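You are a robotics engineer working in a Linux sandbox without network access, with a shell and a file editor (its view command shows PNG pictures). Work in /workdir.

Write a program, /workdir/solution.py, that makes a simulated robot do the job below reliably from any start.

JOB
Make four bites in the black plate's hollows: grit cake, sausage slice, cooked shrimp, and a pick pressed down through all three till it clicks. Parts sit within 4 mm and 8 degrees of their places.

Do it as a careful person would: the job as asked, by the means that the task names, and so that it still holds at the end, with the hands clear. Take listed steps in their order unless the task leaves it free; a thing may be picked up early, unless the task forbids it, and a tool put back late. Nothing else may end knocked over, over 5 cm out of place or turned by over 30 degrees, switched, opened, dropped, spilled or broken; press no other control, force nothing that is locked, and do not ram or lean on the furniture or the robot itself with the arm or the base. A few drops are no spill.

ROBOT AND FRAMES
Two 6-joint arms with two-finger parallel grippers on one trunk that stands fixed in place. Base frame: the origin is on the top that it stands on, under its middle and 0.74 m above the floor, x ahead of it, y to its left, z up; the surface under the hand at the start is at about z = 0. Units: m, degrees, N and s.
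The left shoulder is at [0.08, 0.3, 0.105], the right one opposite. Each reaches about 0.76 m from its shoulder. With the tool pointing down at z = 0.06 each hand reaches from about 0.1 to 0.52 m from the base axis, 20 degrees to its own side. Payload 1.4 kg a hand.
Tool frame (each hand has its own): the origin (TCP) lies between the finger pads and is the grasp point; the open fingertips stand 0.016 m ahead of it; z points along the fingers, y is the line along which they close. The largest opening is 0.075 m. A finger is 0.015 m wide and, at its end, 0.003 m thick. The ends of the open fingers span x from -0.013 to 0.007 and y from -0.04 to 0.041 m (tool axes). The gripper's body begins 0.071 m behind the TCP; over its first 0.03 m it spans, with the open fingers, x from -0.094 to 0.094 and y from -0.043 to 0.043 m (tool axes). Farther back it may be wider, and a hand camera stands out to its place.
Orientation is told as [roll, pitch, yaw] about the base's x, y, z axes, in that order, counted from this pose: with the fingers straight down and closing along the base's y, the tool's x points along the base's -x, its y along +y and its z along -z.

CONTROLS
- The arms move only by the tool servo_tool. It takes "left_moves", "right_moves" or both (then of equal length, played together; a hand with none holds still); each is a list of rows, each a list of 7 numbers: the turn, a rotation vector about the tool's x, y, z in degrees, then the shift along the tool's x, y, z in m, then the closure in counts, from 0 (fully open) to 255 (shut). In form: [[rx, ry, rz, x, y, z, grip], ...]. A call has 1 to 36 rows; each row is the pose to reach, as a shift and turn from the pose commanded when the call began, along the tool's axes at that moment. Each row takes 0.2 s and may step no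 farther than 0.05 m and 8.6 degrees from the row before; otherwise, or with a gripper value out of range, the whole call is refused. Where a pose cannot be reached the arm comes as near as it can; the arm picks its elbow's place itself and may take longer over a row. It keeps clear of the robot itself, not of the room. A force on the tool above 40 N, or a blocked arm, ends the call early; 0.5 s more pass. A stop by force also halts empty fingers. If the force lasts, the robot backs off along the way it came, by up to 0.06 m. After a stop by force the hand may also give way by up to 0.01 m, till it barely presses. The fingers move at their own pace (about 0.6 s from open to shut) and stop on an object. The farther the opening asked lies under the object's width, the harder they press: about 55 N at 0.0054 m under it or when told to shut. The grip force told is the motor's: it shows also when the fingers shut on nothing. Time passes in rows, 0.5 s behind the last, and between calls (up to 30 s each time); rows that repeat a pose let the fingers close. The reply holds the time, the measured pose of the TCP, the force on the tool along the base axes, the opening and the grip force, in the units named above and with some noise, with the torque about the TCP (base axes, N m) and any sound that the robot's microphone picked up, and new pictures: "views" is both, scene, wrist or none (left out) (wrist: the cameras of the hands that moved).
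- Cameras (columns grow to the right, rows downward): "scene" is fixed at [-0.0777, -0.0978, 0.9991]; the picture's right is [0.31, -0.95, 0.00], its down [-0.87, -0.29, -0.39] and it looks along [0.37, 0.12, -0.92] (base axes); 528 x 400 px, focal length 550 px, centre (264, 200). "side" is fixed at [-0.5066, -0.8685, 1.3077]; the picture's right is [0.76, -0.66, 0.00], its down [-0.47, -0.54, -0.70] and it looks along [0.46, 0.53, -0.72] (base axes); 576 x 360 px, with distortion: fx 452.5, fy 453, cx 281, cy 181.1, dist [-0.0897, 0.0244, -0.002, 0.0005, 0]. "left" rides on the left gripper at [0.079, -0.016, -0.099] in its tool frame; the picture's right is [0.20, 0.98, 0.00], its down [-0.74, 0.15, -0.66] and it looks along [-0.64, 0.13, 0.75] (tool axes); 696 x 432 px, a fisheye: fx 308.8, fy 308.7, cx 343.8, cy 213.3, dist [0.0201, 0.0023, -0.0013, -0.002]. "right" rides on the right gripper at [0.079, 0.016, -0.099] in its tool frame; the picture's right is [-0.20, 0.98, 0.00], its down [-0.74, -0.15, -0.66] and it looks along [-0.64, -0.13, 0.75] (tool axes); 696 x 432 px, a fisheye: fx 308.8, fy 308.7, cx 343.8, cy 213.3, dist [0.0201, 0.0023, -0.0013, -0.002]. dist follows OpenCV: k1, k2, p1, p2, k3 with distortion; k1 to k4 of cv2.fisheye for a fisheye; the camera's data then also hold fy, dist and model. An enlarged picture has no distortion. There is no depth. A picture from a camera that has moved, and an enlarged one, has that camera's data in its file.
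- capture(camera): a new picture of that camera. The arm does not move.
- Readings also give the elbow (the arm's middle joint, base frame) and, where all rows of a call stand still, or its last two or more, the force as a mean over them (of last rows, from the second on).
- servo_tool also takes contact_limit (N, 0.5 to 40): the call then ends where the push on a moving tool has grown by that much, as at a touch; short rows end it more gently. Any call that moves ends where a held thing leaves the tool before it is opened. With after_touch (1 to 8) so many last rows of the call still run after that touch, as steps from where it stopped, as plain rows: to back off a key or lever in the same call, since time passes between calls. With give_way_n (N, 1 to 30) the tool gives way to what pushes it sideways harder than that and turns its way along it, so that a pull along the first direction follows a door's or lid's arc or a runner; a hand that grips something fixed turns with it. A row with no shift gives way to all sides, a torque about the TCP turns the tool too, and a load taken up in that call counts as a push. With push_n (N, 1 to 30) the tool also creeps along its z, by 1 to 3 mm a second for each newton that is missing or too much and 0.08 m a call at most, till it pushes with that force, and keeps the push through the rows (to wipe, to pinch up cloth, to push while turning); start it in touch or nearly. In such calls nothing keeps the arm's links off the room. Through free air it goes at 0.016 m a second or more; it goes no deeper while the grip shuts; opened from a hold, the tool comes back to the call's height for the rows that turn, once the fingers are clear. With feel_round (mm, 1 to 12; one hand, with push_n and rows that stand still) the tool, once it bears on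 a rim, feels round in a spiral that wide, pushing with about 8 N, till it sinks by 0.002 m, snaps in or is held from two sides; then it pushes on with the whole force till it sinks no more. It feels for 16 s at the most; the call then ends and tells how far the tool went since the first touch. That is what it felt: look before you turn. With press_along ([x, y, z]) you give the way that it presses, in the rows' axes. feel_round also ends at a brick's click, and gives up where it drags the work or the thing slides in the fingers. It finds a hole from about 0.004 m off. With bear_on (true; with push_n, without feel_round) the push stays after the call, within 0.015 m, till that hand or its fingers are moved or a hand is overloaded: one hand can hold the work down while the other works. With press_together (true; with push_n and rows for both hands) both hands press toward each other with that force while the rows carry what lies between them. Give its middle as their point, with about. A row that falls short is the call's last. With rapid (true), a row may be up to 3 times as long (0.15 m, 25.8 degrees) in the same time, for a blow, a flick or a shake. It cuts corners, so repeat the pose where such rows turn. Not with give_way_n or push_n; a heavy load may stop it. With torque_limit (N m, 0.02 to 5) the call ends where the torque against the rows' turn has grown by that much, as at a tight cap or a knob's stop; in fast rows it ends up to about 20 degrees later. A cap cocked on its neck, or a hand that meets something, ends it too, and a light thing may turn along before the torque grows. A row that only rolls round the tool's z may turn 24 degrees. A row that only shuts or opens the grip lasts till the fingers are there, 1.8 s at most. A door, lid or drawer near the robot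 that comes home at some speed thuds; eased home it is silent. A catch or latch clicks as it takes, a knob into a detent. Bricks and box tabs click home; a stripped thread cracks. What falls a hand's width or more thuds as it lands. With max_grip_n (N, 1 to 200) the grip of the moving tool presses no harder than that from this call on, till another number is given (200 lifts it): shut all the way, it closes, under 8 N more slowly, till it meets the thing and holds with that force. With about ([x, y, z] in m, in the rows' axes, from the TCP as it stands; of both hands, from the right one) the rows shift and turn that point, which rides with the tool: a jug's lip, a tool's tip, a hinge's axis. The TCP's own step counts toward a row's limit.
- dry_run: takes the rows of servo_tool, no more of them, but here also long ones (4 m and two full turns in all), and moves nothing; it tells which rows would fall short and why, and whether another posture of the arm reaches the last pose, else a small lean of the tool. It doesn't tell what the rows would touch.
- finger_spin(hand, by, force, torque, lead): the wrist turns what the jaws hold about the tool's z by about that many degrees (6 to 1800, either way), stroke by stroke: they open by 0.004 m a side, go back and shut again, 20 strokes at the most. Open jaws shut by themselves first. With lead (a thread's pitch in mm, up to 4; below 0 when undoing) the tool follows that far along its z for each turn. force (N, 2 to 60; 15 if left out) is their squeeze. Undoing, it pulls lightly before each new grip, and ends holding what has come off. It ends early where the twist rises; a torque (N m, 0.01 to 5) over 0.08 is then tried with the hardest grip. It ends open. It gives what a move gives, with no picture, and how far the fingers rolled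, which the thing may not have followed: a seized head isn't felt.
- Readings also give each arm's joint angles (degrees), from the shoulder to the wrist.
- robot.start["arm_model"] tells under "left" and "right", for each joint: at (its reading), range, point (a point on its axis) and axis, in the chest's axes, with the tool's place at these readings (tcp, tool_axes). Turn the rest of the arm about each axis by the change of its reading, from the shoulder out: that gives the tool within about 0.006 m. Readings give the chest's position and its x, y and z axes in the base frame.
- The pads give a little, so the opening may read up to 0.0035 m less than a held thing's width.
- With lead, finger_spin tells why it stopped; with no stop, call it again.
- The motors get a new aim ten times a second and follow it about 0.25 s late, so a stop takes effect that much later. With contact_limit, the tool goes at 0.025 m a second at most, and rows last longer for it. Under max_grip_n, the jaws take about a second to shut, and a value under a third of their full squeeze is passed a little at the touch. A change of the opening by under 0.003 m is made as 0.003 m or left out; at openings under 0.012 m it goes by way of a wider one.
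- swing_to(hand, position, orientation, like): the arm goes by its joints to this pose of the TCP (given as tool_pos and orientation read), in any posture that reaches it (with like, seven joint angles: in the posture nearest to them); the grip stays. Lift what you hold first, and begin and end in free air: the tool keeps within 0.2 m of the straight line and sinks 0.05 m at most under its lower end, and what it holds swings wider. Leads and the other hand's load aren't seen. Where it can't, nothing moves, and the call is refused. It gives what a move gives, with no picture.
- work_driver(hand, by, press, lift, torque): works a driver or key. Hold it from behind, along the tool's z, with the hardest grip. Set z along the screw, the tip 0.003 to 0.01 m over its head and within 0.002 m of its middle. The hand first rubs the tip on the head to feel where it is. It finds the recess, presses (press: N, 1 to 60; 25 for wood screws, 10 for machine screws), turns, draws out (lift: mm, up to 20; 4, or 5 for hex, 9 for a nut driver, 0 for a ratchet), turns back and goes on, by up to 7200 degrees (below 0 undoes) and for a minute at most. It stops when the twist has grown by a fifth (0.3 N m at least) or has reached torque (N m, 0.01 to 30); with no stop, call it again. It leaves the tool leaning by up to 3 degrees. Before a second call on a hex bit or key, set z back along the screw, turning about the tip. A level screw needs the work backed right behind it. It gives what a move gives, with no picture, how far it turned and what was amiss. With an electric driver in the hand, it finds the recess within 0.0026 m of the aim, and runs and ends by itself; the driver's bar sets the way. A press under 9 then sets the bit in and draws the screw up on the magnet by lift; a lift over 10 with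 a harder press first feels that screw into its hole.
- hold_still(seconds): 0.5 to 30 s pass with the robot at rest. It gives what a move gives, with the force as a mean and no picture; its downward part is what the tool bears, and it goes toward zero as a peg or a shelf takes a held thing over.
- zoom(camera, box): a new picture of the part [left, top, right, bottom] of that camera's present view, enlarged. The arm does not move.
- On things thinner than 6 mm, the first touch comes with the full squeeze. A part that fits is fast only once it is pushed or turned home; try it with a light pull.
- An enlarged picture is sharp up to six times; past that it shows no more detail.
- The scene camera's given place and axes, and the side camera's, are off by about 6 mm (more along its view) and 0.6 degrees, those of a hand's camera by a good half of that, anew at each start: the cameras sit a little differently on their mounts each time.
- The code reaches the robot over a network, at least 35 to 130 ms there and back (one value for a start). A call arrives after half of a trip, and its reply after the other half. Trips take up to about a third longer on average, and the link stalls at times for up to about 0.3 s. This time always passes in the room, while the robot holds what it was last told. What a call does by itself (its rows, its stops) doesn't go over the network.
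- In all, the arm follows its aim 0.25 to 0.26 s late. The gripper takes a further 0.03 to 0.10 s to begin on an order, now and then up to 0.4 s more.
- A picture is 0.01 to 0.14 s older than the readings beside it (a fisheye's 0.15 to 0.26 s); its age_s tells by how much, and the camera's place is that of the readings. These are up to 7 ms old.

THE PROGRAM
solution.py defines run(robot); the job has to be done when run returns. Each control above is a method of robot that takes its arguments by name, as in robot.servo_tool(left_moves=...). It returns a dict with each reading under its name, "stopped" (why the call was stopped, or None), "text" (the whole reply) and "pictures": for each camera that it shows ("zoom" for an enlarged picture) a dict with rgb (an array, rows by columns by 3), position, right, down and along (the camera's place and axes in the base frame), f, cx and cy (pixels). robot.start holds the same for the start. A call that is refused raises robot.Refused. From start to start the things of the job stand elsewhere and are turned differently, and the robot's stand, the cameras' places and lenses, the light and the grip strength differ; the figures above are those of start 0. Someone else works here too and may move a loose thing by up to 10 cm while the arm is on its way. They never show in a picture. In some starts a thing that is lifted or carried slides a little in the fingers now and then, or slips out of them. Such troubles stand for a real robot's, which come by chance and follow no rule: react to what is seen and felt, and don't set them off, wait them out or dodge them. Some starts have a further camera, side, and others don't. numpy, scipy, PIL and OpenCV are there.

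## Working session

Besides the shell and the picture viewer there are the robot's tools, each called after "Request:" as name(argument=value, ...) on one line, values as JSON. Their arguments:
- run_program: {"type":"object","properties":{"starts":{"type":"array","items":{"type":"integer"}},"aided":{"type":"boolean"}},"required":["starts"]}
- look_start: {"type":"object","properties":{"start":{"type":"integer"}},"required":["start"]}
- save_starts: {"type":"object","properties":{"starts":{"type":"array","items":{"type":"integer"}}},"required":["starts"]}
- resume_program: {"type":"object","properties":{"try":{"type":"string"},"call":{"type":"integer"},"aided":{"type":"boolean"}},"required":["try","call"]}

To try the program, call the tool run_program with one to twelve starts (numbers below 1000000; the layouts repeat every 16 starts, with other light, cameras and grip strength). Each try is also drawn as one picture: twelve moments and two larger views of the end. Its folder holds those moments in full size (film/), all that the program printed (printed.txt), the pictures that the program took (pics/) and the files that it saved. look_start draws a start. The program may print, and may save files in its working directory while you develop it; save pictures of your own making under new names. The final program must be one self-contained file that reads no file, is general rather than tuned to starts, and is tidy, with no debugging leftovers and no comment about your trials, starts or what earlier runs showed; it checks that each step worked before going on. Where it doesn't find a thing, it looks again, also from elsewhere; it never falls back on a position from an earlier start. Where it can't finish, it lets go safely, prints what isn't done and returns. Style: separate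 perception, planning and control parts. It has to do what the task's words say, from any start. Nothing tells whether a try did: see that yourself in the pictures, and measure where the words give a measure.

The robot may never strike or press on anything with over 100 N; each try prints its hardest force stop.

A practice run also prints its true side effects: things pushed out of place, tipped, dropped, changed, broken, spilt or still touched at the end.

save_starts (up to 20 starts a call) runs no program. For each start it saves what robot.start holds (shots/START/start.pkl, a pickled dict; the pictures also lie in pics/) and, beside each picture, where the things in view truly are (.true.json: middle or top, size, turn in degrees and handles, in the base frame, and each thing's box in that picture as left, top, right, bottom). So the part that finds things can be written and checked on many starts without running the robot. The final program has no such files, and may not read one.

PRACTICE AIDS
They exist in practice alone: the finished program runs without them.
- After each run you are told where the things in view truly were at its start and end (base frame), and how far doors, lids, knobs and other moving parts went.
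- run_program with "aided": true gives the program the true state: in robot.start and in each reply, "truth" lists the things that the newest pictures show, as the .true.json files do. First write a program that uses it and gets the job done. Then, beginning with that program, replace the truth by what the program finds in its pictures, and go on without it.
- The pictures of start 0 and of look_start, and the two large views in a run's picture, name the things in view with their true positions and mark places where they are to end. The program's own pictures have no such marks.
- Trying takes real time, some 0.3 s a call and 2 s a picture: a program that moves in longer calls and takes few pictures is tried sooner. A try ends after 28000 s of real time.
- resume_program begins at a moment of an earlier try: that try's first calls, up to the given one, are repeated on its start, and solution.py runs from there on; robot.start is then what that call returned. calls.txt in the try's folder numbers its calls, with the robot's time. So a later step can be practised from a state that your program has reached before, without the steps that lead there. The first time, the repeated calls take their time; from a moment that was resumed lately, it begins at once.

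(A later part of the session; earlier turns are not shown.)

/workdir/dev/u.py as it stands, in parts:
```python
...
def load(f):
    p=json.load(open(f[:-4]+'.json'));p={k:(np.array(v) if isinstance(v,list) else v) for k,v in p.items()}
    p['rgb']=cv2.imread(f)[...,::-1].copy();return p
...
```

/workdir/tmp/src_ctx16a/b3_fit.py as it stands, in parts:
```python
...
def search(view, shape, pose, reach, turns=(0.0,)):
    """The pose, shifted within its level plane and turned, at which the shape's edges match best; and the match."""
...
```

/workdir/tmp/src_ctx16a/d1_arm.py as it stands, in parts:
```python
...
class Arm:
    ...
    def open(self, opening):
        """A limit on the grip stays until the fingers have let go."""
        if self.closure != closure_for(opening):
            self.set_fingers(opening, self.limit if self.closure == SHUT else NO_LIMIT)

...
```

Request:
run_program(starts=[39,40,41,42,44,45,46,47,49,50,53,54], aided=true)

```text
start 39: the program ran to its end; ended at 844 s after 581 calls; force stops 0; side effects: none; picture: runs/069_start39/film.png
truly, at the start (base frame, m): long stoneware plate middle [0.322, 0.063, 0.006], turned -89.0 degrees; grit cake middle [0.151, -0.035, 0.01], turned -152.0 degrees; sausage slice middle [0.528, 0.365, 0.005], turned 17.0 degrees; cooked shrimp middle [0.481, 0.205, 0.011], turned -81.0 degrees; grit cake middle [0.306, 0.277, 0.01], turned 116.0 degrees; sausage slice middle [0.196, 0.311, 0.005], turned 53.0 degrees; cooked shrimp middle [0.48, 0.127, 0.011], turned 9.0 degrees; grit cake middle [0.341, 0.39, 0.01], turned -118.0 degrees; sausage slice middle [0.42, -0.279, 0.005], turned -79.0 degrees; cooked shrimp middle [0.479, 0.05, 0.011], turned 124.0 degrees;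 grit cake middle [0.19, 0.057, 0.01], turned 135.0 degrees; sausage slice middle [0.233, -0.092, 0.005], turned -77.0 degrees; cooked shrimp middle [0.476, -0.028, 0.011], turned -161.0 degrees; bamboo pick middle [0.36, -0.173, 0.044], turned -104.0 degrees; bamboo pick middle [0.405, -0.185, 0.044], turned -104.0 degrees; bamboo pick middle [0.449, -0.196, 0.044], turned -104.0 degrees
truly, at the end (base frame, m): long stoneware plate middle [0.322, 0.063, 0.006], turned -89.0 degrees; grit cake middle [0.322, 0.022, 0.017], turned -169.0 degrees; sausage slice middle [0.323, 0.022, 0.032], turned -39.0 degrees; cooked shrimp middle [0.322, 0.021, 0.044], turned 30.0 degrees; grit cake middle [0.321, 0.101, 0.017], turned 85.0 degrees; sausage slice middle [0.32, 0.18, 0.032], turned -18.0 degrees; cooked shrimp middle [0.32, 0.18, 0.044], turned 29.0 degrees; grit cake middle [0.32, 0.18, 0.017], turned -165.0 degrees; sausage slice middle [0.324, -0.054, 0.032], turned -35.0 degrees; cooked shrimp middle [0.321, 0.1, 0.044], turned 30.0 degrees; grit cake middle [0.324, -0.055, 0.017], turned 110.0 degrees; sausage slice middle [0.32, 0.1, 0.032], turned -47.0 degrees; cooked shrimp middle [0.324, -0.056, 0.044], turned 29.0 degrees; bamboo pick middle [0.319, 0.18, 0.05], turned -70.0 degrees; bamboo pick middle [0.322, 0.022, 0.05], turned -70.0 degrees; bamboo pick middle [0.324, -0.055, 0.05], turned -76.0 degrees
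  !! 218 311.8 servo_tool [] stopped in row 3 (left hand): the held thing left the tool; 
  !! 372 536.3 servo_tool [] stopped in row 3 (left hand): the held thing left the tool; 
  !! 397 571.8 servo_tool [] stopped in row 3 (left hand): the held thing left the tool; 
  !! 430 626.8 servo_tool [] stopped in row 3 (right hand): the held thing left the tool;
  !! 456 664.8 servo_tool [] stopped in row 3 (right hand): the held thing left the tool;
Bite 1: done.
Bite 2: done.
Bite 3: done.
Bite 4: done.
calls 581 clock 840.8 real 1053 cpu 42

start 40: the program ran to its end; ended at 872 s after 647 calls; force stops 0; side effects: none; picture: runs/069_start40/film.png
truly, at the start (base frame, m): long stoneware plate middle [0.27, 0.046, 0.006], turned -91.0 degrees; grit cake middle [0.179, 0.139, 0.01], turned -91.0 degrees; sausage slice middle [0.107, 0.18, 0.005], turned -83.0 degrees; cooked shrimp middle [0.414, 0.187, 0.011], turned -76.0 degrees; grit cake middle [0.385, 0.37, 0.01], turned -55.0 degrees; sausage slice middle [0.53, 0.321, 0.005], turned -72.0 degrees; cooked shrimp middle [0.42, 0.109, 0.011], turned 14.0 degrees; grit cake middle [0.308, 0.275, 0.01], turned 75.0 degrees; sausage slice middle [0.322, -0.314, 0.005], turned -175.0 degrees; cooked shrimp middle [0.424, 0.033, 0.011], turned 129.0 degrees; grit cake middle [0.222, 0.263, 0.01], turned 120.0 degrees; sausage slice middle [0.11, 0.059, 0.005], turned 126.0 degrees; cooked shrimp middle [0.428, -0.046, 0.011], turned -156.0 degrees; bamboo pick middle [0.272, -0.162, 0.044], turned -99.0 degrees; bamboo pick middle [0.317, -0.169, 0.044], turned -99.0 degrees; bamboo pick middle [0.362, -0.176, 0.044], turned -99.0 degrees
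truly, at the end (base frame, m): long stoneware plate middle [0.27, 0.046, 0.006], turned -91.0 degrees; grit cake middle [0.268, -0.072, 0.017], turned -45.0 degrees; sausage slice middle [0.272, 0.165, 0.032], turned -81.0 degrees; cooked shrimp middle [0.271, 0.082, 0.044], turned 28.0 degrees; grit cake middle [0.271, 0.165, 0.017], turned -104.0 degrees; sausage slice middle [0.267, -0.072, 0.032], turned 155.0 degrees; cooked shrimp middle [0.271, 0.165, 0.044], turned 28.0 degrees; grit cake middle [0.268, 0.006, 0.017], turned 27.0 degrees; sausage slice middle [0.269, 0.005, 0.032], turned -123.0 degrees; cooked shrimp middle [0.268, -0.072, 0.044], turned 28.0 degrees; grit cake middle [0.27, 0.084, 0.017], turned 56.0 degrees; sausage slice middle [0.269, 0.083, 0.032], turned 78.0 degrees; cooked shrimp middle [0.271, 0.007, 0.044], turned 30.0 degrees; bamboo pick middle [0.271, 0.165, 0.05], turned -72.0 degrees; bamboo pick middle [0.268, 0.006, 0.05], turned -75.0 degrees; bamboo pick middle [0.268, -0.072, 0.05], turned -71.0 degrees
  !! 264 322.3 servo_tool [] stopped in row 3 (left hand): the held thing left the tool; 
  !! 333 421.5 servo_tool [] stopped in row 3 (left hand): the held thing left the tool; 
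  !! 458 600.4 servo_tool [] stopped in row 3 (left hand): the held thing left the tool; 
  !! 490 647.1 servo_tool [] stopped in row 3 (left hand): the held thing left the tool; 
Bite 1: done.
Bite 2: done.
Bite 3: done.
Bite 4: done.
calls 647 clock 868.8 real 1139 cpu 56

start 41: the program ran to its end; ended at 853 s after 606 calls; force stops 0; side effects: none; picture: runs/069_start41/film.png
truly, at the start (base frame, m): long stoneware plate middle [0.315, 0.142, 0.006], turned -93.0 degrees; grit cake middle [0.268, 0.388, 0.01], turned 85.0 degrees; sausage slice middle [0.413, 0.363, 0.005], turned -118.0 degrees; cooked shrimp middle [0.429, 0.212, 0.011], turned -76.0 degrees; grit cake middle [0.319, 0.482, 0.01], turned -4.0 degrees; sausage slice middle [0.602, 0.391, 0.005], turned 36.0 degrees; cooked shrimp middle [0.435, 0.134, 0.011], turned 14.0 degrees; grit cake middle [0.129, 0.176, 0.01], turned 35.0 degrees; sausage slice middle [0.214, 0.035, 0.005], turned 49.0 degrees; cooked shrimp middle [0.44, 0.058, 0.011], turned 129.0 degrees; grit cake middle [0.214, 0.483, 0.01], turned 110.0 degrees; sausage slice middle [0.458, -0.263, 0.005], turned -138.0 degrees; cooked shrimp middle [0.444, -0.021, 0.011], turned -156.0 degrees; bamboo pick middle [0.266, -0.138, 0.044], turned -81.0 degrees; bamboo pick middle [0.311, -0.131, 0.044], turned -81.0 degrees; bamboo pick middle [0.357, -0.124, 0.044], turned -81.0 degrees
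truly, at the end (base frame, m): long stoneware plate middle [0.315, 0.142, 0.006], turned -93.0 degrees; grit cake middle [0.313, 0.101, 0.017], turned 33.0 degrees; sausage slice middle [0.313, 0.1, 0.032], turned -165.0 degrees; cooked shrimp middle [0.315, 0.101, 0.044], turned 28.0 degrees; grit cake middle [0.315, 0.182, 0.017], turned -58.0 degrees; sausage slice middle [0.319, 0.259, 0.032], turned 158.0 degrees; cooked shrimp middle [0.32, 0.258, 0.044], turned 26.0 degrees; grit cake middle [0.319, 0.259, 0.017], turned 48.0 degrees; sausage slice middle [0.315, 0.181, 0.032], turned 76.0 degrees; cooked shrimp middle [0.307, 0.021, 0.044], turned 25.0 degrees; grit cake middle [0.31, 0.023, 0.017], turned 23.0 degrees; sausage slice middle [0.31, 0.023, 0.032], turned -92.0 degrees; cooked shrimp middle [0.316, 0.181, 0.044], turned 26.0 degrees; bamboo pick middle [0.319, 0.259, 0.05], turned -9.0 degrees; bamboo pick middle [0.315, 0.182, 0.05], turned -44.0 degrees; bamboo pick middle [0.313, 0.101, 0.05], turned -17.0 degrees
  !! 294 408.3 servo_tool [] stopped in row 3 (left hand): the held thing left the tool; 
  !! 418 575.4 servo_tool [] stopped in row 3 (left hand): the held thing left the tool; 
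Bite 1: done.
Bite 2: done.
Bite 3: done.
Bite 4: done.
calls 606 clock 849.6 real 1055 cpu 46

start 42: the program ran to its end; ended at 909 s after 673 calls; force stops 0; side effects: none; picture: runs/069_start42/film.png
truly, at the start (base frame, m): long stoneware plate middle [0.312, 0.102, 0.006], turned -91.0 degrees; grit cake middle [0.12, 0.061, 0.01], turned -157.0 degrees; sausage slice middle [0.499, 0.37, 0.005], turned 165.0 degrees; cooked shrimp middle [0.435, 0.238, 0.011], turned -72.0 degrees; grit cake middle [0.608, 0.382, 0.01], turned -63.0 degrees; sausage slice middle [0.373, 0.441, 0.005], turned 173.0 degrees; cooked shrimp middle [0.448, 0.161, 0.011], turned 18.0 degrees; grit cake middle [0.207, 0.198, 0.01], turned -53.0 degrees; sausage slice middle [0.137, -0.172, 0.005], turned 26.0 degrees; cooked shrimp middle [0.458, 0.085, 0.011], turned 133.0 degrees; grit cake middle [0.305, 0.363, 0.01], turned -21.0 degrees; sausage slice middle [0.182, -0.04, 0.005], turned 154.0 degrees; cooked shrimp middle [0.469, 0.008, 0.011], turned -152.0 degrees; bamboo pick middle [0.36, -0.175, 0.044], turned -79.0 degrees; bamboo pick middle [0.405, -0.166, 0.044], turned -79.0 degrees; bamboo pick middle [0.45, -0.157, 0.044], turned -79.0 degrees
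truly, at the end (base frame, m): long stoneware plate middle [0.312, 0.102, 0.006], turned -91.0 degrees; grit cake middle [0.312, 0.14, 0.017], turned -118.0 degrees; sausage slice middle [0.314, 0.219, 0.032], turned 148.0 degrees; cooked shrimp middle [0.312, 0.139, 0.044], turned 27.0 degrees; grit cake middle [0.308, -0.016, 0.017], turned -72.0 degrees; sausage slice middle [0.312, 0.061, 0.032], turned 116.0 degrees; cooked shrimp middle [0.313, 0.062, 0.044], turned 28.0 degrees; grit cake middle [0.311, 0.061, 0.017], turned -65.0 degrees; sausage slice middle [0.308, -0.015, 0.032], turned -33.0 degrees; cooked shrimp middle [0.314, 0.218, 0.044], turned 28.0 degrees; grit cake middle [0.314, 0.219, 0.017], turned -34.0 degrees; sausage slice middle [0.312, 0.14, 0.032], turned -169.0 degrees; cooked shrimp middle [0.309, -0.016, 0.044], turned 24.0 degrees; bamboo pick middle [0.314, 0.219, 0.05], turned -36.0 degrees; bamboo pick middle [0.312, 0.14, 0.05], turned -81.0 degrees; bamboo pick middle [0.308, -0.016, 0.05], turned -84.0 degrees
Setback: a grit cake is no longer where it was.
  !! 460 594.7 servo_tool [] stopped in row 3 (left hand): the held thing left the tool; 
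  !! 492 637.4 servo_tool [] stopped in row 3 (left hand): the held thing left the tool; 
  !! 555 741.5 servo_tool [] stopped in row 3 (left hand): the held thing left the tool; 
Bite 1: done.
Bite 2: done.
Bite 3: done.
Bite 4: done.
calls 673 clock 905.9 real 1138 cpu 65

start 44: the program ran to its end; ended at 838 s after 567 calls; force stops 0; side effects: none; picture: runs/069_start44/film.png
truly, at the start (base frame, m): long stoneware plate middle [0.201, 0.051, 0.006], turned 122.0 degrees; grit cake middle [0.201, 0.282, 0.01], turned -52.0 degrees; sausage slice middle [0.524, 0.362, 0.005], turned 37.0 degrees; cooked shrimp middle [0.445, 0.225, 0.011], turned -82.0 degrees; grit cake middle [0.4, 0.477, 0.01], turned -151.0 degrees; sausage slice middle [0.282, 0.459, 0.005], turned 41.0 degrees; cooked shrimp middle [0.444, 0.147, 0.011], turned 8.0 degrees; grit cake middle [0.376, 0.344, 0.01], turned 67.0 degrees; sausage slice middle [0.528, -0.187, 0.005], turned -36.0 degrees; cooked shrimp middle [0.44, 0.07, 0.011], turned 123.0 degrees; grit cake middle [0.601, 0.357, 0.01], turned -169.0 degrees; sausage slice middle [0.172, -0.156, 0.005], turned -130.0 degrees; cooked shrimp middle [0.437, -0.008, 0.011], turned -162.0 degrees; bamboo pick middle [0.311, -0.186, 0.044], turned -89.0 degrees; bamboo pick middle [0.357, -0.186, 0.044], turned -89.0 degrees; bamboo pick middle [0.403, -0.185, 0.044], turned -89.0 degrees
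truly, at the end (base frame, m): long stoneware plate middle [0.2, 0.05, 0.006], turned 122.0 degrees; grit cake middle [0.18, 0.083, 0.017], turned -150.0 degrees; sausage slice middle [0.137, 0.152, 0.032], turned -65.0 degrees; cooked shrimp middle [0.138, 0.15, 0.044], turned 64.0 degrees; grit cake middle [0.262, -0.051, 0.017], turned 140.0 degrees; sausage slice middle [0.18, 0.083, 0.032], turned -58.0 degrees; cooked shrimp middle [0.262, -0.052, 0.044], turned 60.0 degrees; grit cake middle [0.22, 0.016, 0.017], turned -2.0 degrees; sausage slice middle [0.22, 0.016, 0.032], turned 1.0 degrees; cooked shrimp middle [0.182, 0.082, 0.044], turned 62.0 degrees; grit cake middle [0.137, 0.152, 0.017], turned 14.0 degrees; sausage slice middle [0.262, -0.051, 0.032], turned -114.0 degrees; cooked shrimp middle [0.22, 0.015, 0.044], turned 61.0 degrees; bamboo pick middle [0.137, 0.152, 0.05], turned -60.0 degrees; bamboo pick middle [0.18, 0.083, 0.05], turned -35.0 degrees; bamboo pick middle [0.262, -0.051, 0.05], turned -54.0 degrees
  !! 208 311.8 servo_tool [] stopped in row 3 (left hand): the held thing left the tool; 
  !! 236 351.1 servo_tool [] stopped in row 3 (left hand): the held thing left the tool; 
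  !! 299 440.8 servo_tool [] stopped in row 3 (left hand): the held thing left the tool; 
  !! 328 485.3 servo_tool [] stopped in row 3 (right hand): the held thing left the tool;
  !! 393 582.3 servo_tool [] stopped in row 3 (left hand): the held thing left the tool; 
  !! 419 618.9 servo_tool [] stopped in row 3 (left hand): the held thing left the tool; 
  !! 447 658.1 servo_tool [] stopped in row 3 (left hand): the held thing left the tool; 
Bite 1: done.
Bite 2: done.
Bite 3: done.
Bite 4: done.
calls 567 clock 835.4 real 1036 cpu 43

start 45: the program ran to its end; ended at 873 s after 618 calls; force stops 0; side effects: none; picture: runs/069_start45/film.png
truly, at the start (base frame, m): long stoneware plate middle [0.291, -0.115, 0.006], turned -86.0 degrees; grit cake middle [0.2, 0.246, 0.01], turned -44.0 degrees; sausage slice middle [0.308, 0.132, 0.005], turned 93.0 degrees; cooked shrimp middle [0.445, 0.098, 0.011], turned -76.0 degrees; grit cake middle [0.111, 0.131, 0.01], turned -89.0 degrees; sausage slice middle [0.409, 0.255, 0.005], turned 70.0 degrees; cooked shrimp middle [0.452, 0.02, 0.011], turned 14.0 degrees; grit cake middle [0.202, 0.147, 0.01], turned 37.0 degrees; sausage slice middle [0.235, -0.38, 0.005], turned -64.0 degrees; cooked shrimp middle [0.457, -0.057, 0.011], turned 129.0 degrees; grit cake middle [0.481, 0.328, 0.01], turned 83.0 degrees; sausage slice middle [0.176, -0.067, 0.005], turned 162.0 degrees; cooked shrimp middle [0.462, -0.135, 0.011], turned -156.0 degrees; bamboo pick middle [0.349, -0.361, 0.044], turned -118.0 degrees; bamboo pick middle [0.39, -0.383, 0.044], turned -118.0 degrees; bamboo pick middle [0.431, -0.404, 0.044], turned -118.0 degrees
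truly, at the end (base frame, m): long stoneware plate middle [0.291, -0.115, 0.006], turned -86.0 degrees; grit cake middle [0.287, -0.077, 0.017], turned -106.0 degrees; sausage slice middle [0.286, -0.078, 0.032], turned 109.0 degrees; cooked shrimp middle [0.287, -0.08, 0.044], turned 33.0 degrees; grit cake middle [0.292, -0.156, 0.017], turned -102.0 degrees; sausage slice middle [0.284, 0.0, 0.032], turned 19.0 degrees; cooked shrimp middle [0.297, -0.234, 0.044], turned 32.0 degrees; grit cake middle [0.299, -0.233, 0.017], turned -2.0 degrees; sausage slice middle [0.298, -0.233, 0.032], turned -58.0 degrees; cooked shrimp middle [0.291, -0.156, 0.044], turned 32.0 degrees; grit cake middle [0.284, 0.0, 0.017], turned 28.0 degrees; sausage slice middle [0.291, -0.155, 0.032], turned 132.0 degrees; cooked shrimp middle [0.284, 0.001, 0.044], turned 33.0 degrees; bamboo pick middle [0.287, -0.077, 0.05], turned -76.0 degrees; bamboo pick middle [0.299, -0.233, 0.05], turned -101.0 degrees; bamboo pick middle [0.284, 0.0, 0.05], turned -51.0 degrees
  !! 141 209.4 servo_tool [] stopped in row 7 (left hand): the held thing left the tool; 
Setback: the left arm stopped: stopped in row 7 (left hand): the held thing left the tool; the commanded pose is now the measured one.
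Setback: a grit cake is no longer where it was.
  !! 438 608.3 servo_tool [] stopped in row 3 (right hand): the held thing left the tool;
  !! 498 693.1 servo_tool [] stopped in row 3 (left hand): the held thing left the tool; 
Bite 1: done.
Bite 2: done.
Bite 3: done.
Bite 4: done.
calls 618 clock 869.4 real 1112 cpu 55

start 46: the program ran to its end; ended at 795 s after 554 calls; force stops 0; side effects: none; picture: runs/069_start46/film.png
truly, at the start (base frame, m): long stoneware plate middle [0.333, 0.044, 0.006], turned -89.0 degrees; grit cake middle [0.072, 0.133, 0.01], turned 27.0 degrees; sausage slice middle [0.564, 0.268, 0.005], turned -180.0 degrees; cooked shrimp middle [0.472, 0.151, 0.011], turned -81.0 degrees; grit cake middle [0.47, 0.261, 0.01], turned 6.0 degrees; sausage slice middle [0.392, 0.323, 0.005], turned -116.0 degrees; cooked shrimp middle [0.472, 0.073, 0.011], turned 9.0 degrees; grit cake middle [0.2, 0.104, 0.01], turned 173.0 degrees; sausage slice middle [0.057, -0.119, 0.005], turned 37.0 degrees; cooked shrimp middle [0.47, -0.004, 0.011], turned 124.0 degrees; grit cake middle [0.288, 0.294, 0.01], turned -16.0 degrees; sausage slice middle [0.37, -0.352, 0.005], turned 8.0 degrees; cooked shrimp middle [0.467, -0.082, 0.011], turned -161.0 degrees; bamboo pick middle [0.252, -0.161, 0.044], turned -98.0 degrees; bamboo pick middle [0.298, -0.168, 0.044], turned -98.0 degrees; bamboo pick middle [0.343, -0.175, 0.044], turned -98.0 degrees
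truly, at the end (base frame, m): long stoneware plate middle [0.333, 0.044, 0.006], turned -89.0 degrees; grit cake middle [0.33, 0.161, 0.017], turned 47.0 degrees; sausage slice middle [0.332, 0.081, 0.032], turned 180.0 degrees; cooked shrimp middle [0.332, 0.082, 0.044], turned 30.0 degrees; grit cake middle [0.332, 0.081, 0.017], turned -29.0 degrees; sausage slice middle [0.329, 0.161, 0.032], turned -142.0 degrees; cooked shrimp middle [0.328, 0.16, 0.044], turned 28.0 degrees; grit cake middle [0.333, -0.073, 0.017], turned 146.0 degrees; sausage slice middle [0.333, -0.074, 0.032], turned 75.0 degrees; cooked shrimp middle [0.332, -0.074, 0.044], turned 29.0 degrees; grit cake middle [0.333, 0.003, 0.017], turned -65.0 degrees; sausage slice middle [0.333, 0.004, 0.032], turned 68.0 degrees; cooked shrimp middle [0.334, 0.004, 0.044], turned 30.0 degrees; bamboo pick middle [0.33, 0.161, 0.05], turned -57.0 degrees; bamboo pick middle [0.333, -0.073, 0.05], turned -92.0 degrees; bamboo pick middle [0.333, 0.003, 0.05], turned -75.0 degrees
  !! 378 538.0 servo_tool [] stopped in row 3 (right hand): the held thing left the tool;
Bite 1: done.
Bite 2: done.
Bite 3: done.
Bite 4: done.
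calls 554 clock 791.8 real 968 cpu 43

start 47: the program ran to its end; ended at 918 s after 618 calls; force stops 0; side effects: none; picture: runs/069_start47/film.png
truly, at the start (base frame, m): long stoneware plate middle [0.205, 0.079, 0.006], turned -84.0 degrees; grit cake middle [0.065, 0.465, 0.01], turned -43.0 degrees; sausage slice middle [-0.029, 0.32, 0.005], turned -78.0 degrees; cooked shrimp middle [0.367, 0.249, 0.011], turned -85.0 degrees; grit cake middle [0.238, 0.444, 0.01], turned -86.0 degrees; sausage slice middle [0.563, 0.392, 0.005], turned -164.0 degrees; cooked shrimp middle [0.361, 0.171, 0.011], turned 5.0 degrees; grit cake middle [0.298, 0.357, 0.01], turned 32.0 degrees; sausage slice middle [0.073, 0.116, 0.005], turned -66.0 degrees; cooked shrimp middle [0.354, 0.095, 0.011], turned 120.0 degrees; grit cake middle [0.354, 0.528, 0.01], turned -81.0 degrees; sausage slice middle [0.209, -0.22, 0.005], turned 180.0 degrees; cooked shrimp middle [0.346, 0.017, 0.011], turned -165.0 degrees; bamboo pick middle [0.314, -0.183, 0.044], turned -81.0 degrees; bamboo pick middle [0.36, -0.175, 0.044], turned -81.0 degrees; bamboo pick middle [0.405, -0.168, 0.044], turned -81.0 degrees
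truly, at the end (base frame, m): long stoneware plate middle [0.205, 0.079, 0.006], turned -84.0 degrees; grit cake middle [0.19, 0.196, 0.017], turned -107.0 degrees; sausage slice middle [0.199, 0.116, 0.032], turned -82.0 degrees; cooked shrimp middle [0.208, 0.038, 0.044], turned 36.0 degrees; grit cake middle [0.208, 0.039, 0.017], turned -150.0 degrees; sausage slice middle [0.19, 0.196, 0.032], turned -44.0 degrees; cooked shrimp middle [0.19, 0.196, 0.044], turned 35.0 degrees; grit cake middle [0.216, -0.039, 0.017], turned -70.0 degrees; sausage slice middle [0.216, -0.039, 0.032], turned -92.0 degrees; cooked shrimp middle [0.201, 0.115, 0.044], turned 35.0 degrees; grit cake middle [0.199, 0.117, 0.017], turned -123.0 degrees; sausage slice middle [0.207, 0.039, 0.032], turned -114.0 degrees; cooked shrimp middle [0.217, -0.039, 0.044], turned 35.0 degrees; bamboo pick middle [0.19, 0.196, 0.05], turned -30.0 degrees; bamboo pick middle [0.216, -0.039, 0.05], turned -45.0 degrees; bamboo pick middle [0.208, 0.039, 0.05], turned -35.0 degrees
  !! 214 327.4 servo_tool ["left hand out of reach, approached as far as the arm can: row 4 (row 4: the arm would meet the robot's body; short by 0.006 m and 0.0 degrees)"] None
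Setback: the left arm stopped: out of reach.
  !! 281 417.6 servo_tool [] stopped in row 3 (left hand): the held thing left the tool; 
  !! 414 614.2 servo_tool [] stopped in row 3 (left hand): the held thing left the tool; 
  !! 466 689.1 servo_tool [] stopped in row 3 (left hand): the held thing left the tool; 
Bite 1: done.
Bite 2: done.
Bite 3: done.
Bite 4: done.
calls 618 clock 914.8 real 1146 cpu 70

start 49: the program ran to its end; ended at 849 s after 607 calls; force stops 0; side effects: none; picture: runs/069_start49/film.png
truly, at the start (base frame, m): long stoneware plate middle [0.271, -0.075, 0.006], turned -92.0 degrees; grit cake middle [0.065, 0.146, 0.01], turned -45.0 degrees; sausage slice middle [0.392, 0.276, 0.005], turned -129.0 degrees; cooked shrimp middle [0.406, 0.034, 0.011], turned -75.0 degrees; grit cake middle [0.284, 0.254, 0.01], turned 34.0 degrees; sausage slice middle [0.477, 0.253, 0.005], turned -11.0 degrees; cooked shrimp middle [0.415, -0.044, 0.011], turned 15.0 degrees; grit cake middle [0.405, 0.159, 0.01], turned 113.0 degrees; sausage slice middle [0.13, -0.066, 0.005], turned -106.0 degrees; cooked shrimp middle [0.421, -0.12, 0.011], turned 130.0 degrees; grit cake middle [0.137, 0.037, 0.01], turned -50.0 degrees; sausage slice middle [0.137, -0.161, 0.005], turned -157.0 degrees; cooked shrimp middle [0.428, -0.198, 0.011], turned -155.0 degrees; bamboo pick middle [0.245, -0.339, 0.044], turned -98.0 degrees; bamboo pick middle [0.291, -0.345, 0.044], turned -98.0 degrees; bamboo pick middle [0.337, -0.352, 0.044], turned -98.0 degrees
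truly, at the end (base frame, m): long stoneware plate middle [0.271, -0.075, 0.006], turned -92.0 degrees; grit cake middle [0.268, -0.116, 0.017], turned -83.0 degrees; sausage slice middle [0.272, -0.037, 0.032], turned -117.0 degrees; cooked shrimp middle [0.273, -0.038, 0.044], turned 26.0 degrees; grit cake middle [0.274, 0.039, 0.017], turned 1.0 degrees; sausage slice middle [0.275, 0.039, 0.032], turned -134.0 degrees; cooked shrimp middle [0.265, -0.193, 0.044], turned 26.0 degrees; grit cake middle [0.272, -0.037, 0.017], turned 85.0 degrees; sausage slice middle [0.264, -0.193, 0.032], turned -150.0 degrees; cooked shrimp middle [0.27, -0.117, 0.044], turned 26.0 degrees; grit cake middle [0.265, -0.194, 0.017], turned -98.0 degrees; sausage slice middle [0.268, -0.117, 0.032], turned -151.0 degrees; cooked shrimp middle [0.275, 0.039, 0.044], turned 27.0 degrees; bamboo pick middle [0.265, -0.194, 0.05], turned -51.0 degrees; bamboo pick middle [0.272, -0.037, 0.05], turned -41.0 degrees; bamboo pick middle [0.268, -0.116, 0.05], turned -47.0 degrees
Setback: a grit cake is no longer where it was.
  !! 251 356.5 servo_tool [] stopped in row 3 (right hand): the held thing left the tool;
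  !! 413 580.2 servo_tool [] stopped in row 3 (left hand): the held thing left the tool; 
Bite 1: done.
Bite 2: done.
Bite 3: done.
Bite 4: done.
calls 607 clock 845.6 real 1074 cpu 50

start 50: the program ran to its end; ended at 874 s after 591 calls; force stops 0; side effects: none; picture: runs/069_start50/film.png
truly, at the start (base frame, m): long stoneware plate middle [0.306, 0.217, 0.006], turned 85.0 degrees; grit cake middle [0.326, 0.456, 0.01], turned -145.0 degrees; sausage slice middle [0.413, 0.502, 0.005], turned 13.0 degrees; cooked shrimp middle [0.441, 0.272, 0.011], turned -74.0 degrees; grit cake middle [0.108, 0.49, 0.01], turned -94.0 degrees; sausage slice middle [0.501, 0.574, 0.005], turned 38.0 degrees; cooked shrimp middle [0.45, 0.194, 0.011], turned 16.0 degrees; grit cake middle [0.162, 0.168, 0.01], turned 36.0 degrees; sausage slice middle [0.16, 0.247, 0.005], turned 80.0 degrees; cooked shrimp middle [0.458, 0.118, 0.011], turned 131.0 degrees; grit cake middle [0.159, 0.343, 0.01], turned 119.0 degrees; sausage slice middle [0.249, -0.028, 0.005], turned 10.0 degrees; cooked shrimp middle [0.466, 0.04, 0.011], turned -154.0 degrees; bamboo pick middle [0.381, -0.082, 0.044], turned -89.0 degrees; bamboo pick middle [0.427, -0.081, 0.044], turned -89.0 degrees; bamboo pick middle [0.473, -0.08, 0.044], turned -89.0 degrees
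truly, at the end (base frame, m): long stoneware plate middle [0.306, 0.217, 0.006], turned 85.0 degrees; grit cake middle [0.298, 0.1, 0.017], turned 120.0 degrees; sausage slice middle [0.314, 0.334, 0.032], turned 2.0 degrees; cooked shrimp middle [0.304, 0.178, 0.044], turned 25.0 degrees; grit cake middle [0.314, 0.334, 0.017], turned -85.0 degrees; sausage slice middle [0.298, 0.1, 0.032], turned -2.0 degrees; cooked shrimp middle [0.316, 0.333, 0.044], turned 24.0 degrees; grit cake middle [0.303, 0.177, 0.017], turned 137.0 degrees; sausage slice middle [0.31, 0.257, 0.032], turned 20.0 degrees; cooked shrimp middle [0.311, 0.256, 0.044], turned 25.0 degrees; grit cake middle [0.31, 0.257, 0.017], turned 38.0 degrees; sausage slice middle [0.303, 0.178, 0.032], turned 15.0 degrees; cooked shrimp middle [0.297, 0.099, 0.044], turned 26.0 degrees; bamboo pick middle [0.31, 0.257, 0.05], turned 4.0 degrees; bamboo pick middle [0.314, 0.334, 0.05], turned -20.0 degrees; bamboo pick middle [0.298, 0.1, 0.05], turned -16.0 degrees
  !! 257 369.4 servo_tool [] stopped in row 3 (left hand): the held thing left the tool; 
  !! 428 614.5 servo_tool [] stopped in row 3 (left hand): the held thing left the tool; 
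Bite 1: done.
Bite 2: done.
Bite 3: done.
Bite 4: done.
calls 591 clock 870.9 real 1125 cpu 63

start 53: the program ran to its end; ended at 929 s after 664 calls; force stops 0; side effects: none; picture: runs/069_start53/film.png
truly, at the start (base frame, m): long stoneware plate middle [0.312, 0.075, 0.006], turned -94.0 degrees; grit cake middle [0.478, 0.521, 0.01], turned 174.0 degrees; sausage slice middle [0.158, 0.228, 0.005], turned -21.0 degrees; cooked shrimp middle [0.438, 0.217, 0.011], turned -80.0 degrees; grit cake middle [0.301, 0.412, 0.01], turned 65.0 degrees; sausage slice middle [0.486, 0.404, 0.005], turned 121.0 degrees; cooked shrimp middle [0.438, 0.14, 0.011], turned 10.0 degrees; grit cake middle [0.398, 0.388, 0.01], turned -44.0 degrees; sausage slice middle [0.202, -0.014, 0.005], turned 130.0 degrees; cooked shrimp middle [0.437, 0.063, 0.011], turned 125.0 degrees; grit cake middle [0.192, 0.356, 0.01], turned 161.0 degrees; sausage slice middle [0.543, -0.212, 0.005], turned -157.0 degrees; cooked shrimp middle [0.436, -0.016, 0.011], turned -160.0 degrees; bamboo pick middle [0.331, -0.147, 0.044], turned -106.0 degrees; bamboo pick middle [0.375, -0.16, 0.044], turned -106.0 degrees; bamboo pick middle [0.419, -0.173, 0.044], turned -106.0 degrees
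truly, at the end (base frame, m): long stoneware plate middle [0.312, 0.075, 0.006], turned -94.0 degrees; grit cake middle [0.303, -0.043, 0.017], turned 33.0 degrees; sausage slice middle [0.318, 0.191, 0.032], turned -100.0 degrees; cooked shrimp middle [0.319, 0.194, 0.044], turned 26.0 degrees; grit cake middle [0.31, 0.034, 0.017], turned -4.0 degrees; sausage slice middle [0.316, 0.114, 0.032], turned 66.0 degrees; cooked shrimp middle [0.31, 0.034, 0.044], turned 25.0 degrees; grit cake middle [0.315, 0.114, 0.017], turned -94.0 degrees; sausage slice middle [0.309, 0.033, 0.032], turned 120.0 degrees; cooked shrimp middle [0.304, -0.043, 0.044], turned 24.0 degrees; grit cake middle [0.318, 0.192, 0.017], turned 46.0 degrees; sausage slice middle [0.303, -0.043, 0.032], turned 86.0 degrees; cooked shrimp middle [0.314, 0.113, 0.044], turned 24.0 degrees; bamboo pick middle [0.318, 0.192, 0.05], turned -44.0 degrees; bamboo pick middle [0.31, 0.034, 0.05], turned -79.0 degrees; bamboo pick middle [0.315, 0.114, 0.05], turned -111.0 degrees
  !! 237 319.6 servo_tool [] stopped in row 3 (left hand): the held thing left the tool; 
  !! 303 413.4 servo_tool [] stopped in row 3 (left hand): the held thing left the tool; 
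Setback: a shrimp is no longer where it was.
  !! 474 653.4 servo_tool [] stopped in row 3 (right hand): the held thing left the tool;
  !! 527 731.9 servo_tool [] stopped in row 3 (left hand): the held thing left the tool; 
Bite 1: done.
Bite 2: done.
Bite 3: done.
Bite 4: done.
calls 664 clock 926.4 real 1225 cpu 64

start 54: the program ran to its end; ended at 986 s after 701 calls; force stops 0; side effects: none; picture: runs/069_start54/film.png
truly, at the start (base frame, m): long stoneware plate middle [0.323, 0.121, 0.006], turned -87.0 degrees; grit cake middle [0.352, 0.468, 0.01], turned -82.0 degrees; sausage slice middle [0.211, 0.14, 0.005], turned 175.0 degrees; cooked shrimp middle [0.446, 0.221, 0.011], turned -76.0 degrees; grit cake middle [0.513, 0.355, 0.01], turned 136.0 degrees; sausage slice middle [0.427, 0.53, 0.005], turned 27.0 degrees; cooked shrimp middle [0.452, 0.143, 0.011], turned 14.0 degrees; grit cake middle [0.181, 0.289, 0.01], turned 118.0 degrees; sausage slice middle [0.171, 0.039, 0.005], turned -54.0 degrees; cooked shrimp middle [0.457, 0.067, 0.011], turned 129.0 degrees; grit cake middle [0.393, 0.385, 0.01], turned 123.0 degrees; sausage slice middle [0.161, -0.149, 0.005], turned -114.0 degrees; cooked shrimp middle [0.462, -0.011, 0.011], turned -156.0 degrees; bamboo pick middle [0.305, -0.151, 0.044], turned -75.0 degrees; bamboo pick middle [0.349, -0.139, 0.044], turned -75.0 degrees; bamboo pick middle [0.393, -0.127, 0.044], turned -75.0 degrees
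truly, at the end (base frame, m): long stoneware plate middle [0.323, 0.121, 0.006], turned -87.0 degrees; grit cake middle [0.329, 0.003, 0.017], turned -155.0 degrees; sausage slice middle [0.327, 0.082, 0.032], turned -170.0 degrees; cooked shrimp middle [0.322, 0.159, 0.044], turned 31.0 degrees; grit cake middle [0.321, 0.16, 0.017], turned 37.0 degrees; sausage slice middle [0.317, 0.238, 0.032], turned 3.0 degrees; cooked shrimp middle [0.317, 0.238, 0.044], turned 31.0 degrees; grit cake middle [0.326, 0.082, 0.017], turned 18.0 degrees; sausage slice middle [0.32, 0.16, 0.032], turned -18.0 degrees; cooked shrimp middle [0.328, 0.002, 0.044], turned 31.0 degrees; grit cake middle [0.316, 0.237, 0.017], turned 99.0 degrees; sausage slice middle [0.329, 0.004, 0.032], turned -108.0 degrees; cooked shrimp middle [0.326, 0.082, 0.044], turned 32.0 degrees; bamboo pick middle [0.316, 0.237, 0.05], turned -28.0 degrees; bamboo pick middle [0.329, 0.003, 0.05], turned -57.0 degrees; bamboo pick middle [0.326, 0.082, 0.05], turned -91.0 degrees
  !! 241 319.8 servo_tool [] stopped in row 3 (left hand): the held thing left the tool; 
  !! 272 362.0 servo_tool [] stopped in row 3 (left hand): the held thing left the tool; 
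  !! 403 555.5 servo_tool [] stopped in row 3 (left hand): the held thing left the tool; 
  !! 467 643.4 servo_tool [] stopped in row 3 (left hand): the held thing left the tool; 
  !! 501 690.5 servo_tool [] stopped in row 3 (left hand): the held thing left the tool; 
  !! 528 724.4 servo_tool [] stopped in row 3 (left hand): the held thing left the tool; 
Setback: the shrimp has left the fingers.
Bite 1: done.
Bite 2: done.
Bite 3: done.
Bite 4: done.
calls 701 clock 983.0 real 1226 cpu 61
```

```bash
cd /workdir && cat > tmp/ends2.py <<'E'
import glob,pickle,sys,re,numpy as np
np.set_printoptions(suppress=True,precision=2,linewidth=160)
E={};H=np.array([-.117,-.039,.039,.117]);M={};V={}
for d in sorted(sum([glob.glob('/workdir/runs/%s_*'%a) for a in sys.argv[1:]],[])):
    if 'Bite 4: done' not in open(d+'/printed.txt').read(): continue
    L=pickle.load(open(d+'/log.pkl','rb'))
    T=[l for l in L if l.get('truth')][-1]['truth']
    p=[t for t in T if 'plate' in t['name']][0];y=np.radians(p['yaw']%180-180);R=np.array([[np.cos(y),np.sin(y)],[-np.sin(y),np.cos(y)]])
    for t in T:
        if t is p: continue
        l=R@(np.array(t['centre'][:2])-p['centre'][:2]);h=abs(l[0]-H).argmin()
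        E.setdefault((t['name'].split()[-1][:4],h),[]).append((l-[H[h],0])*1e3)
    tr=open(d+'/trace.txt').read().split('\n')
    for i,l in enumerate(tr):
        m=re.search(r'PLACED (\w+)[\w ]*? (\d) \[(\S+) (\S+) ',l)
        if m:
            M.setdefault((m[1][:4],int(m[2])),[]).append([float(m[3]),float(m[4])])
            v=re.search(r'vs true \[(\S+) (\S+) ',tr[i-1])
            if v and m[1]!='pick': V.setdefault((m[1][:4],int(m[2])),[]).append([float(v[1]),float(v[2])])
for name,D in (('true end',E),('own estimate when placed',M),('estimate - true',V)):
    print(name)
    for k in sorted(D):
        e=np.array(D[k]);print('  ',k[0],k[1],len(e),'mean',e.mean(0),'sd',e.std(0),'max',np.hypot(*e.T).max().round(1))
E
python tmp/ends2.py 064 068 069; for d in runs/069_start*; do echo "== $d"; grep -E "SETBACK|NOWAY|TILTED" $d/trace.txt | cut -c1-150 | head -8; done
```

```text
true end
   cake 0 35 mean [ 0.11 -0.52] sd [1.47 1.11] max 3.1
   cake 1 35 mean [ 1.03 -0.3 ] sd [1.09 1.02] max 3.0
   cake 2 35 mean [ 1.69 -0.6 ] sd [0.61 0.75] max 3.0
   cake 3 35 mean [ 1.15 -0.99] sd [0.84 1.41] max 3.4
   pick 0 31 mean [-0.   -0.68] sd [1.46 1.04] max 3.1
   pick 1 21 mean [ 0.8  -0.29] sd [1.08 1.14] max 2.7
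   pick 2 23 mean [ 1.8  -0.57] sd [0.61 0.74] max 3.0
   pick 3 30 mean [ 1.09 -0.99] sd [0.88 1.41] max 3.2
   shri 0 35 mean [ 0.63 -0.08] sd [1.51 1.17] max 4.0
   shri 1 35 mean [ 1.62 -0.05] sd [1.09 1.03] max 4.1
   shri 2 35 mean [ 1.67 -0.17] sd [1.2  1.34] max 4.0
   shri 3 35 mean [ 1.55 -0.76] sd [0.96 1.4 ] max 4.6
   slic 0 35 mean [ 0.08 -0.36] sd [1.46 1.13] max 3.0
   slic 1 35 mean [ 1.17 -0.5 ] sd [1.1  1.04] max 3.1
   slic 2 35 mean [ 1.69 -0.51] sd [0.92 1.01] max 3.4
   slic 3 35 mean [ 1.08 -1.04] sd [0.79 1.41] max 3.5
own estimate when placed
   grit 0 37 mean [-0.22  0.05] sd [0.69 0.78] max 2.2
   grit 1 36 mean [0.02 0.28] sd [0.59 0.8 ] max 2.5
   grit 2 35 mean [0.22 0.07] sd [0.65 0.48] max 1.4
   grit 3 35 mean [-0.13  0.05] sd [0.73 0.85] max 2.6
   pick 0 35 mean [-0.11 -0.09] sd [0.7  0.69] max 2.3
   pick 1 35 mean [0.09 0.04] sd [0.64 0.65] max 1.9
   pick 2 35 mean [0.32 0.04] sd [0.53 0.47] max 1.6
   pick 3 35 mean [-0.03 -0.02] sd [0.62 0.67] max 1.9
   saus 0 36 mean [-0.   -0.12] sd [0.81 0.81] max 2.3
   saus 1 35 mean [ 0.06 -0.13] sd [0.81 0.65] max 1.9
   saus 2 35 mean [ 0.33 -0.08] sd [0.62 0.55] max 1.8
   saus 3 35 mean [-0.01 -0.09] sd [0.69 0.71] max 2.1
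   shri 0 36 mean [-0.17 -0.51] sd [0.55 0.66] max 2.1
   shri 1 35 mean [-0.07 -0.26] sd [0.54 0.69] max 1.8
   shri 2 35 mean [-0.29 -0.14] sd [0.57 0.78] max 1.9
   shri 3 35 mean [-0.08 -0.28] sd [0.72 0.69] max 1.7
estimate - true
   grit 0 37 mean [-0.26 -0.26] sd [0.38 1.18] max 6.0
   grit 1 36 mean [-0.28  0.03] sd [0.41 0.43] max 1.2
   grit 2 35 mean [-0.25  0.02] sd [0.45 0.42] max 1.4
   grit 3 35 mean [ 0.04 -0.03] sd [0.34 0.79] max 1.6
   saus 0 36 mean [-0.18 -0.2 ] sd [0.38 0.71] max 1.7
   saus 1 35 mean [-0.22 -0.31] sd [0.42 0.45] max 1.6
   saus 2 35 mean [-0.04 -0.25] sd [0.45 0.51] max 1.3
   saus 3 35 mean [-0.13 -0.18] sd [0.38 0.74] max 1.7
   shri 0 36 mean [-0.92 -0.86] sd [0.37 0.7 ] max 2.7
   shri 1 35 mean [-0.85 -0.88] sd [0.4 0.3] max 1.9
   shri 2 35 mean [-0.79 -0.78] sd [0.44 0.41] max 2.0
   shri 3 35 mean [-0.86 -0.71] sd [0.44 0.67] max 2.5
== runs/069_start39
552 800 NOWAY the pick did not go home
== runs/069_start40
== runs/069_start41
581 818 NOWAY the pick did not go home
== runs/069_start42
127 138 SETBACK a grit cake is no longer where it was
== runs/069_start44
== runs/069_start45
141 209 SETBACK the left arm stopped: stopped in row 7 (left hand): the held thing left the tool; the commanded pose is now the measured one
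146 213 SETBACK the grit cake has left the fingers
200 288 SETBACK a grit cake is no longer where it was
== runs/069_start46
== runs/069_start47
214 327 SETBACK the left arm stopped: out of reach
== runs/069_start49
102 149 SETBACK a grit cake is no longer where it was
== runs/069_start50
537 789 NOWAY the pick did not go home
== runs/069_start53
448 618 SETBACK a shrimp is no longer where it was
633 882 NOWAY the pick did not go home
== runs/069_start54
506 694 NOWAY the shrimp cannot be left as it is held
534 731 SETBACK the shrimp has left the fingers
641 892 NOWAY the pick did not go home
```

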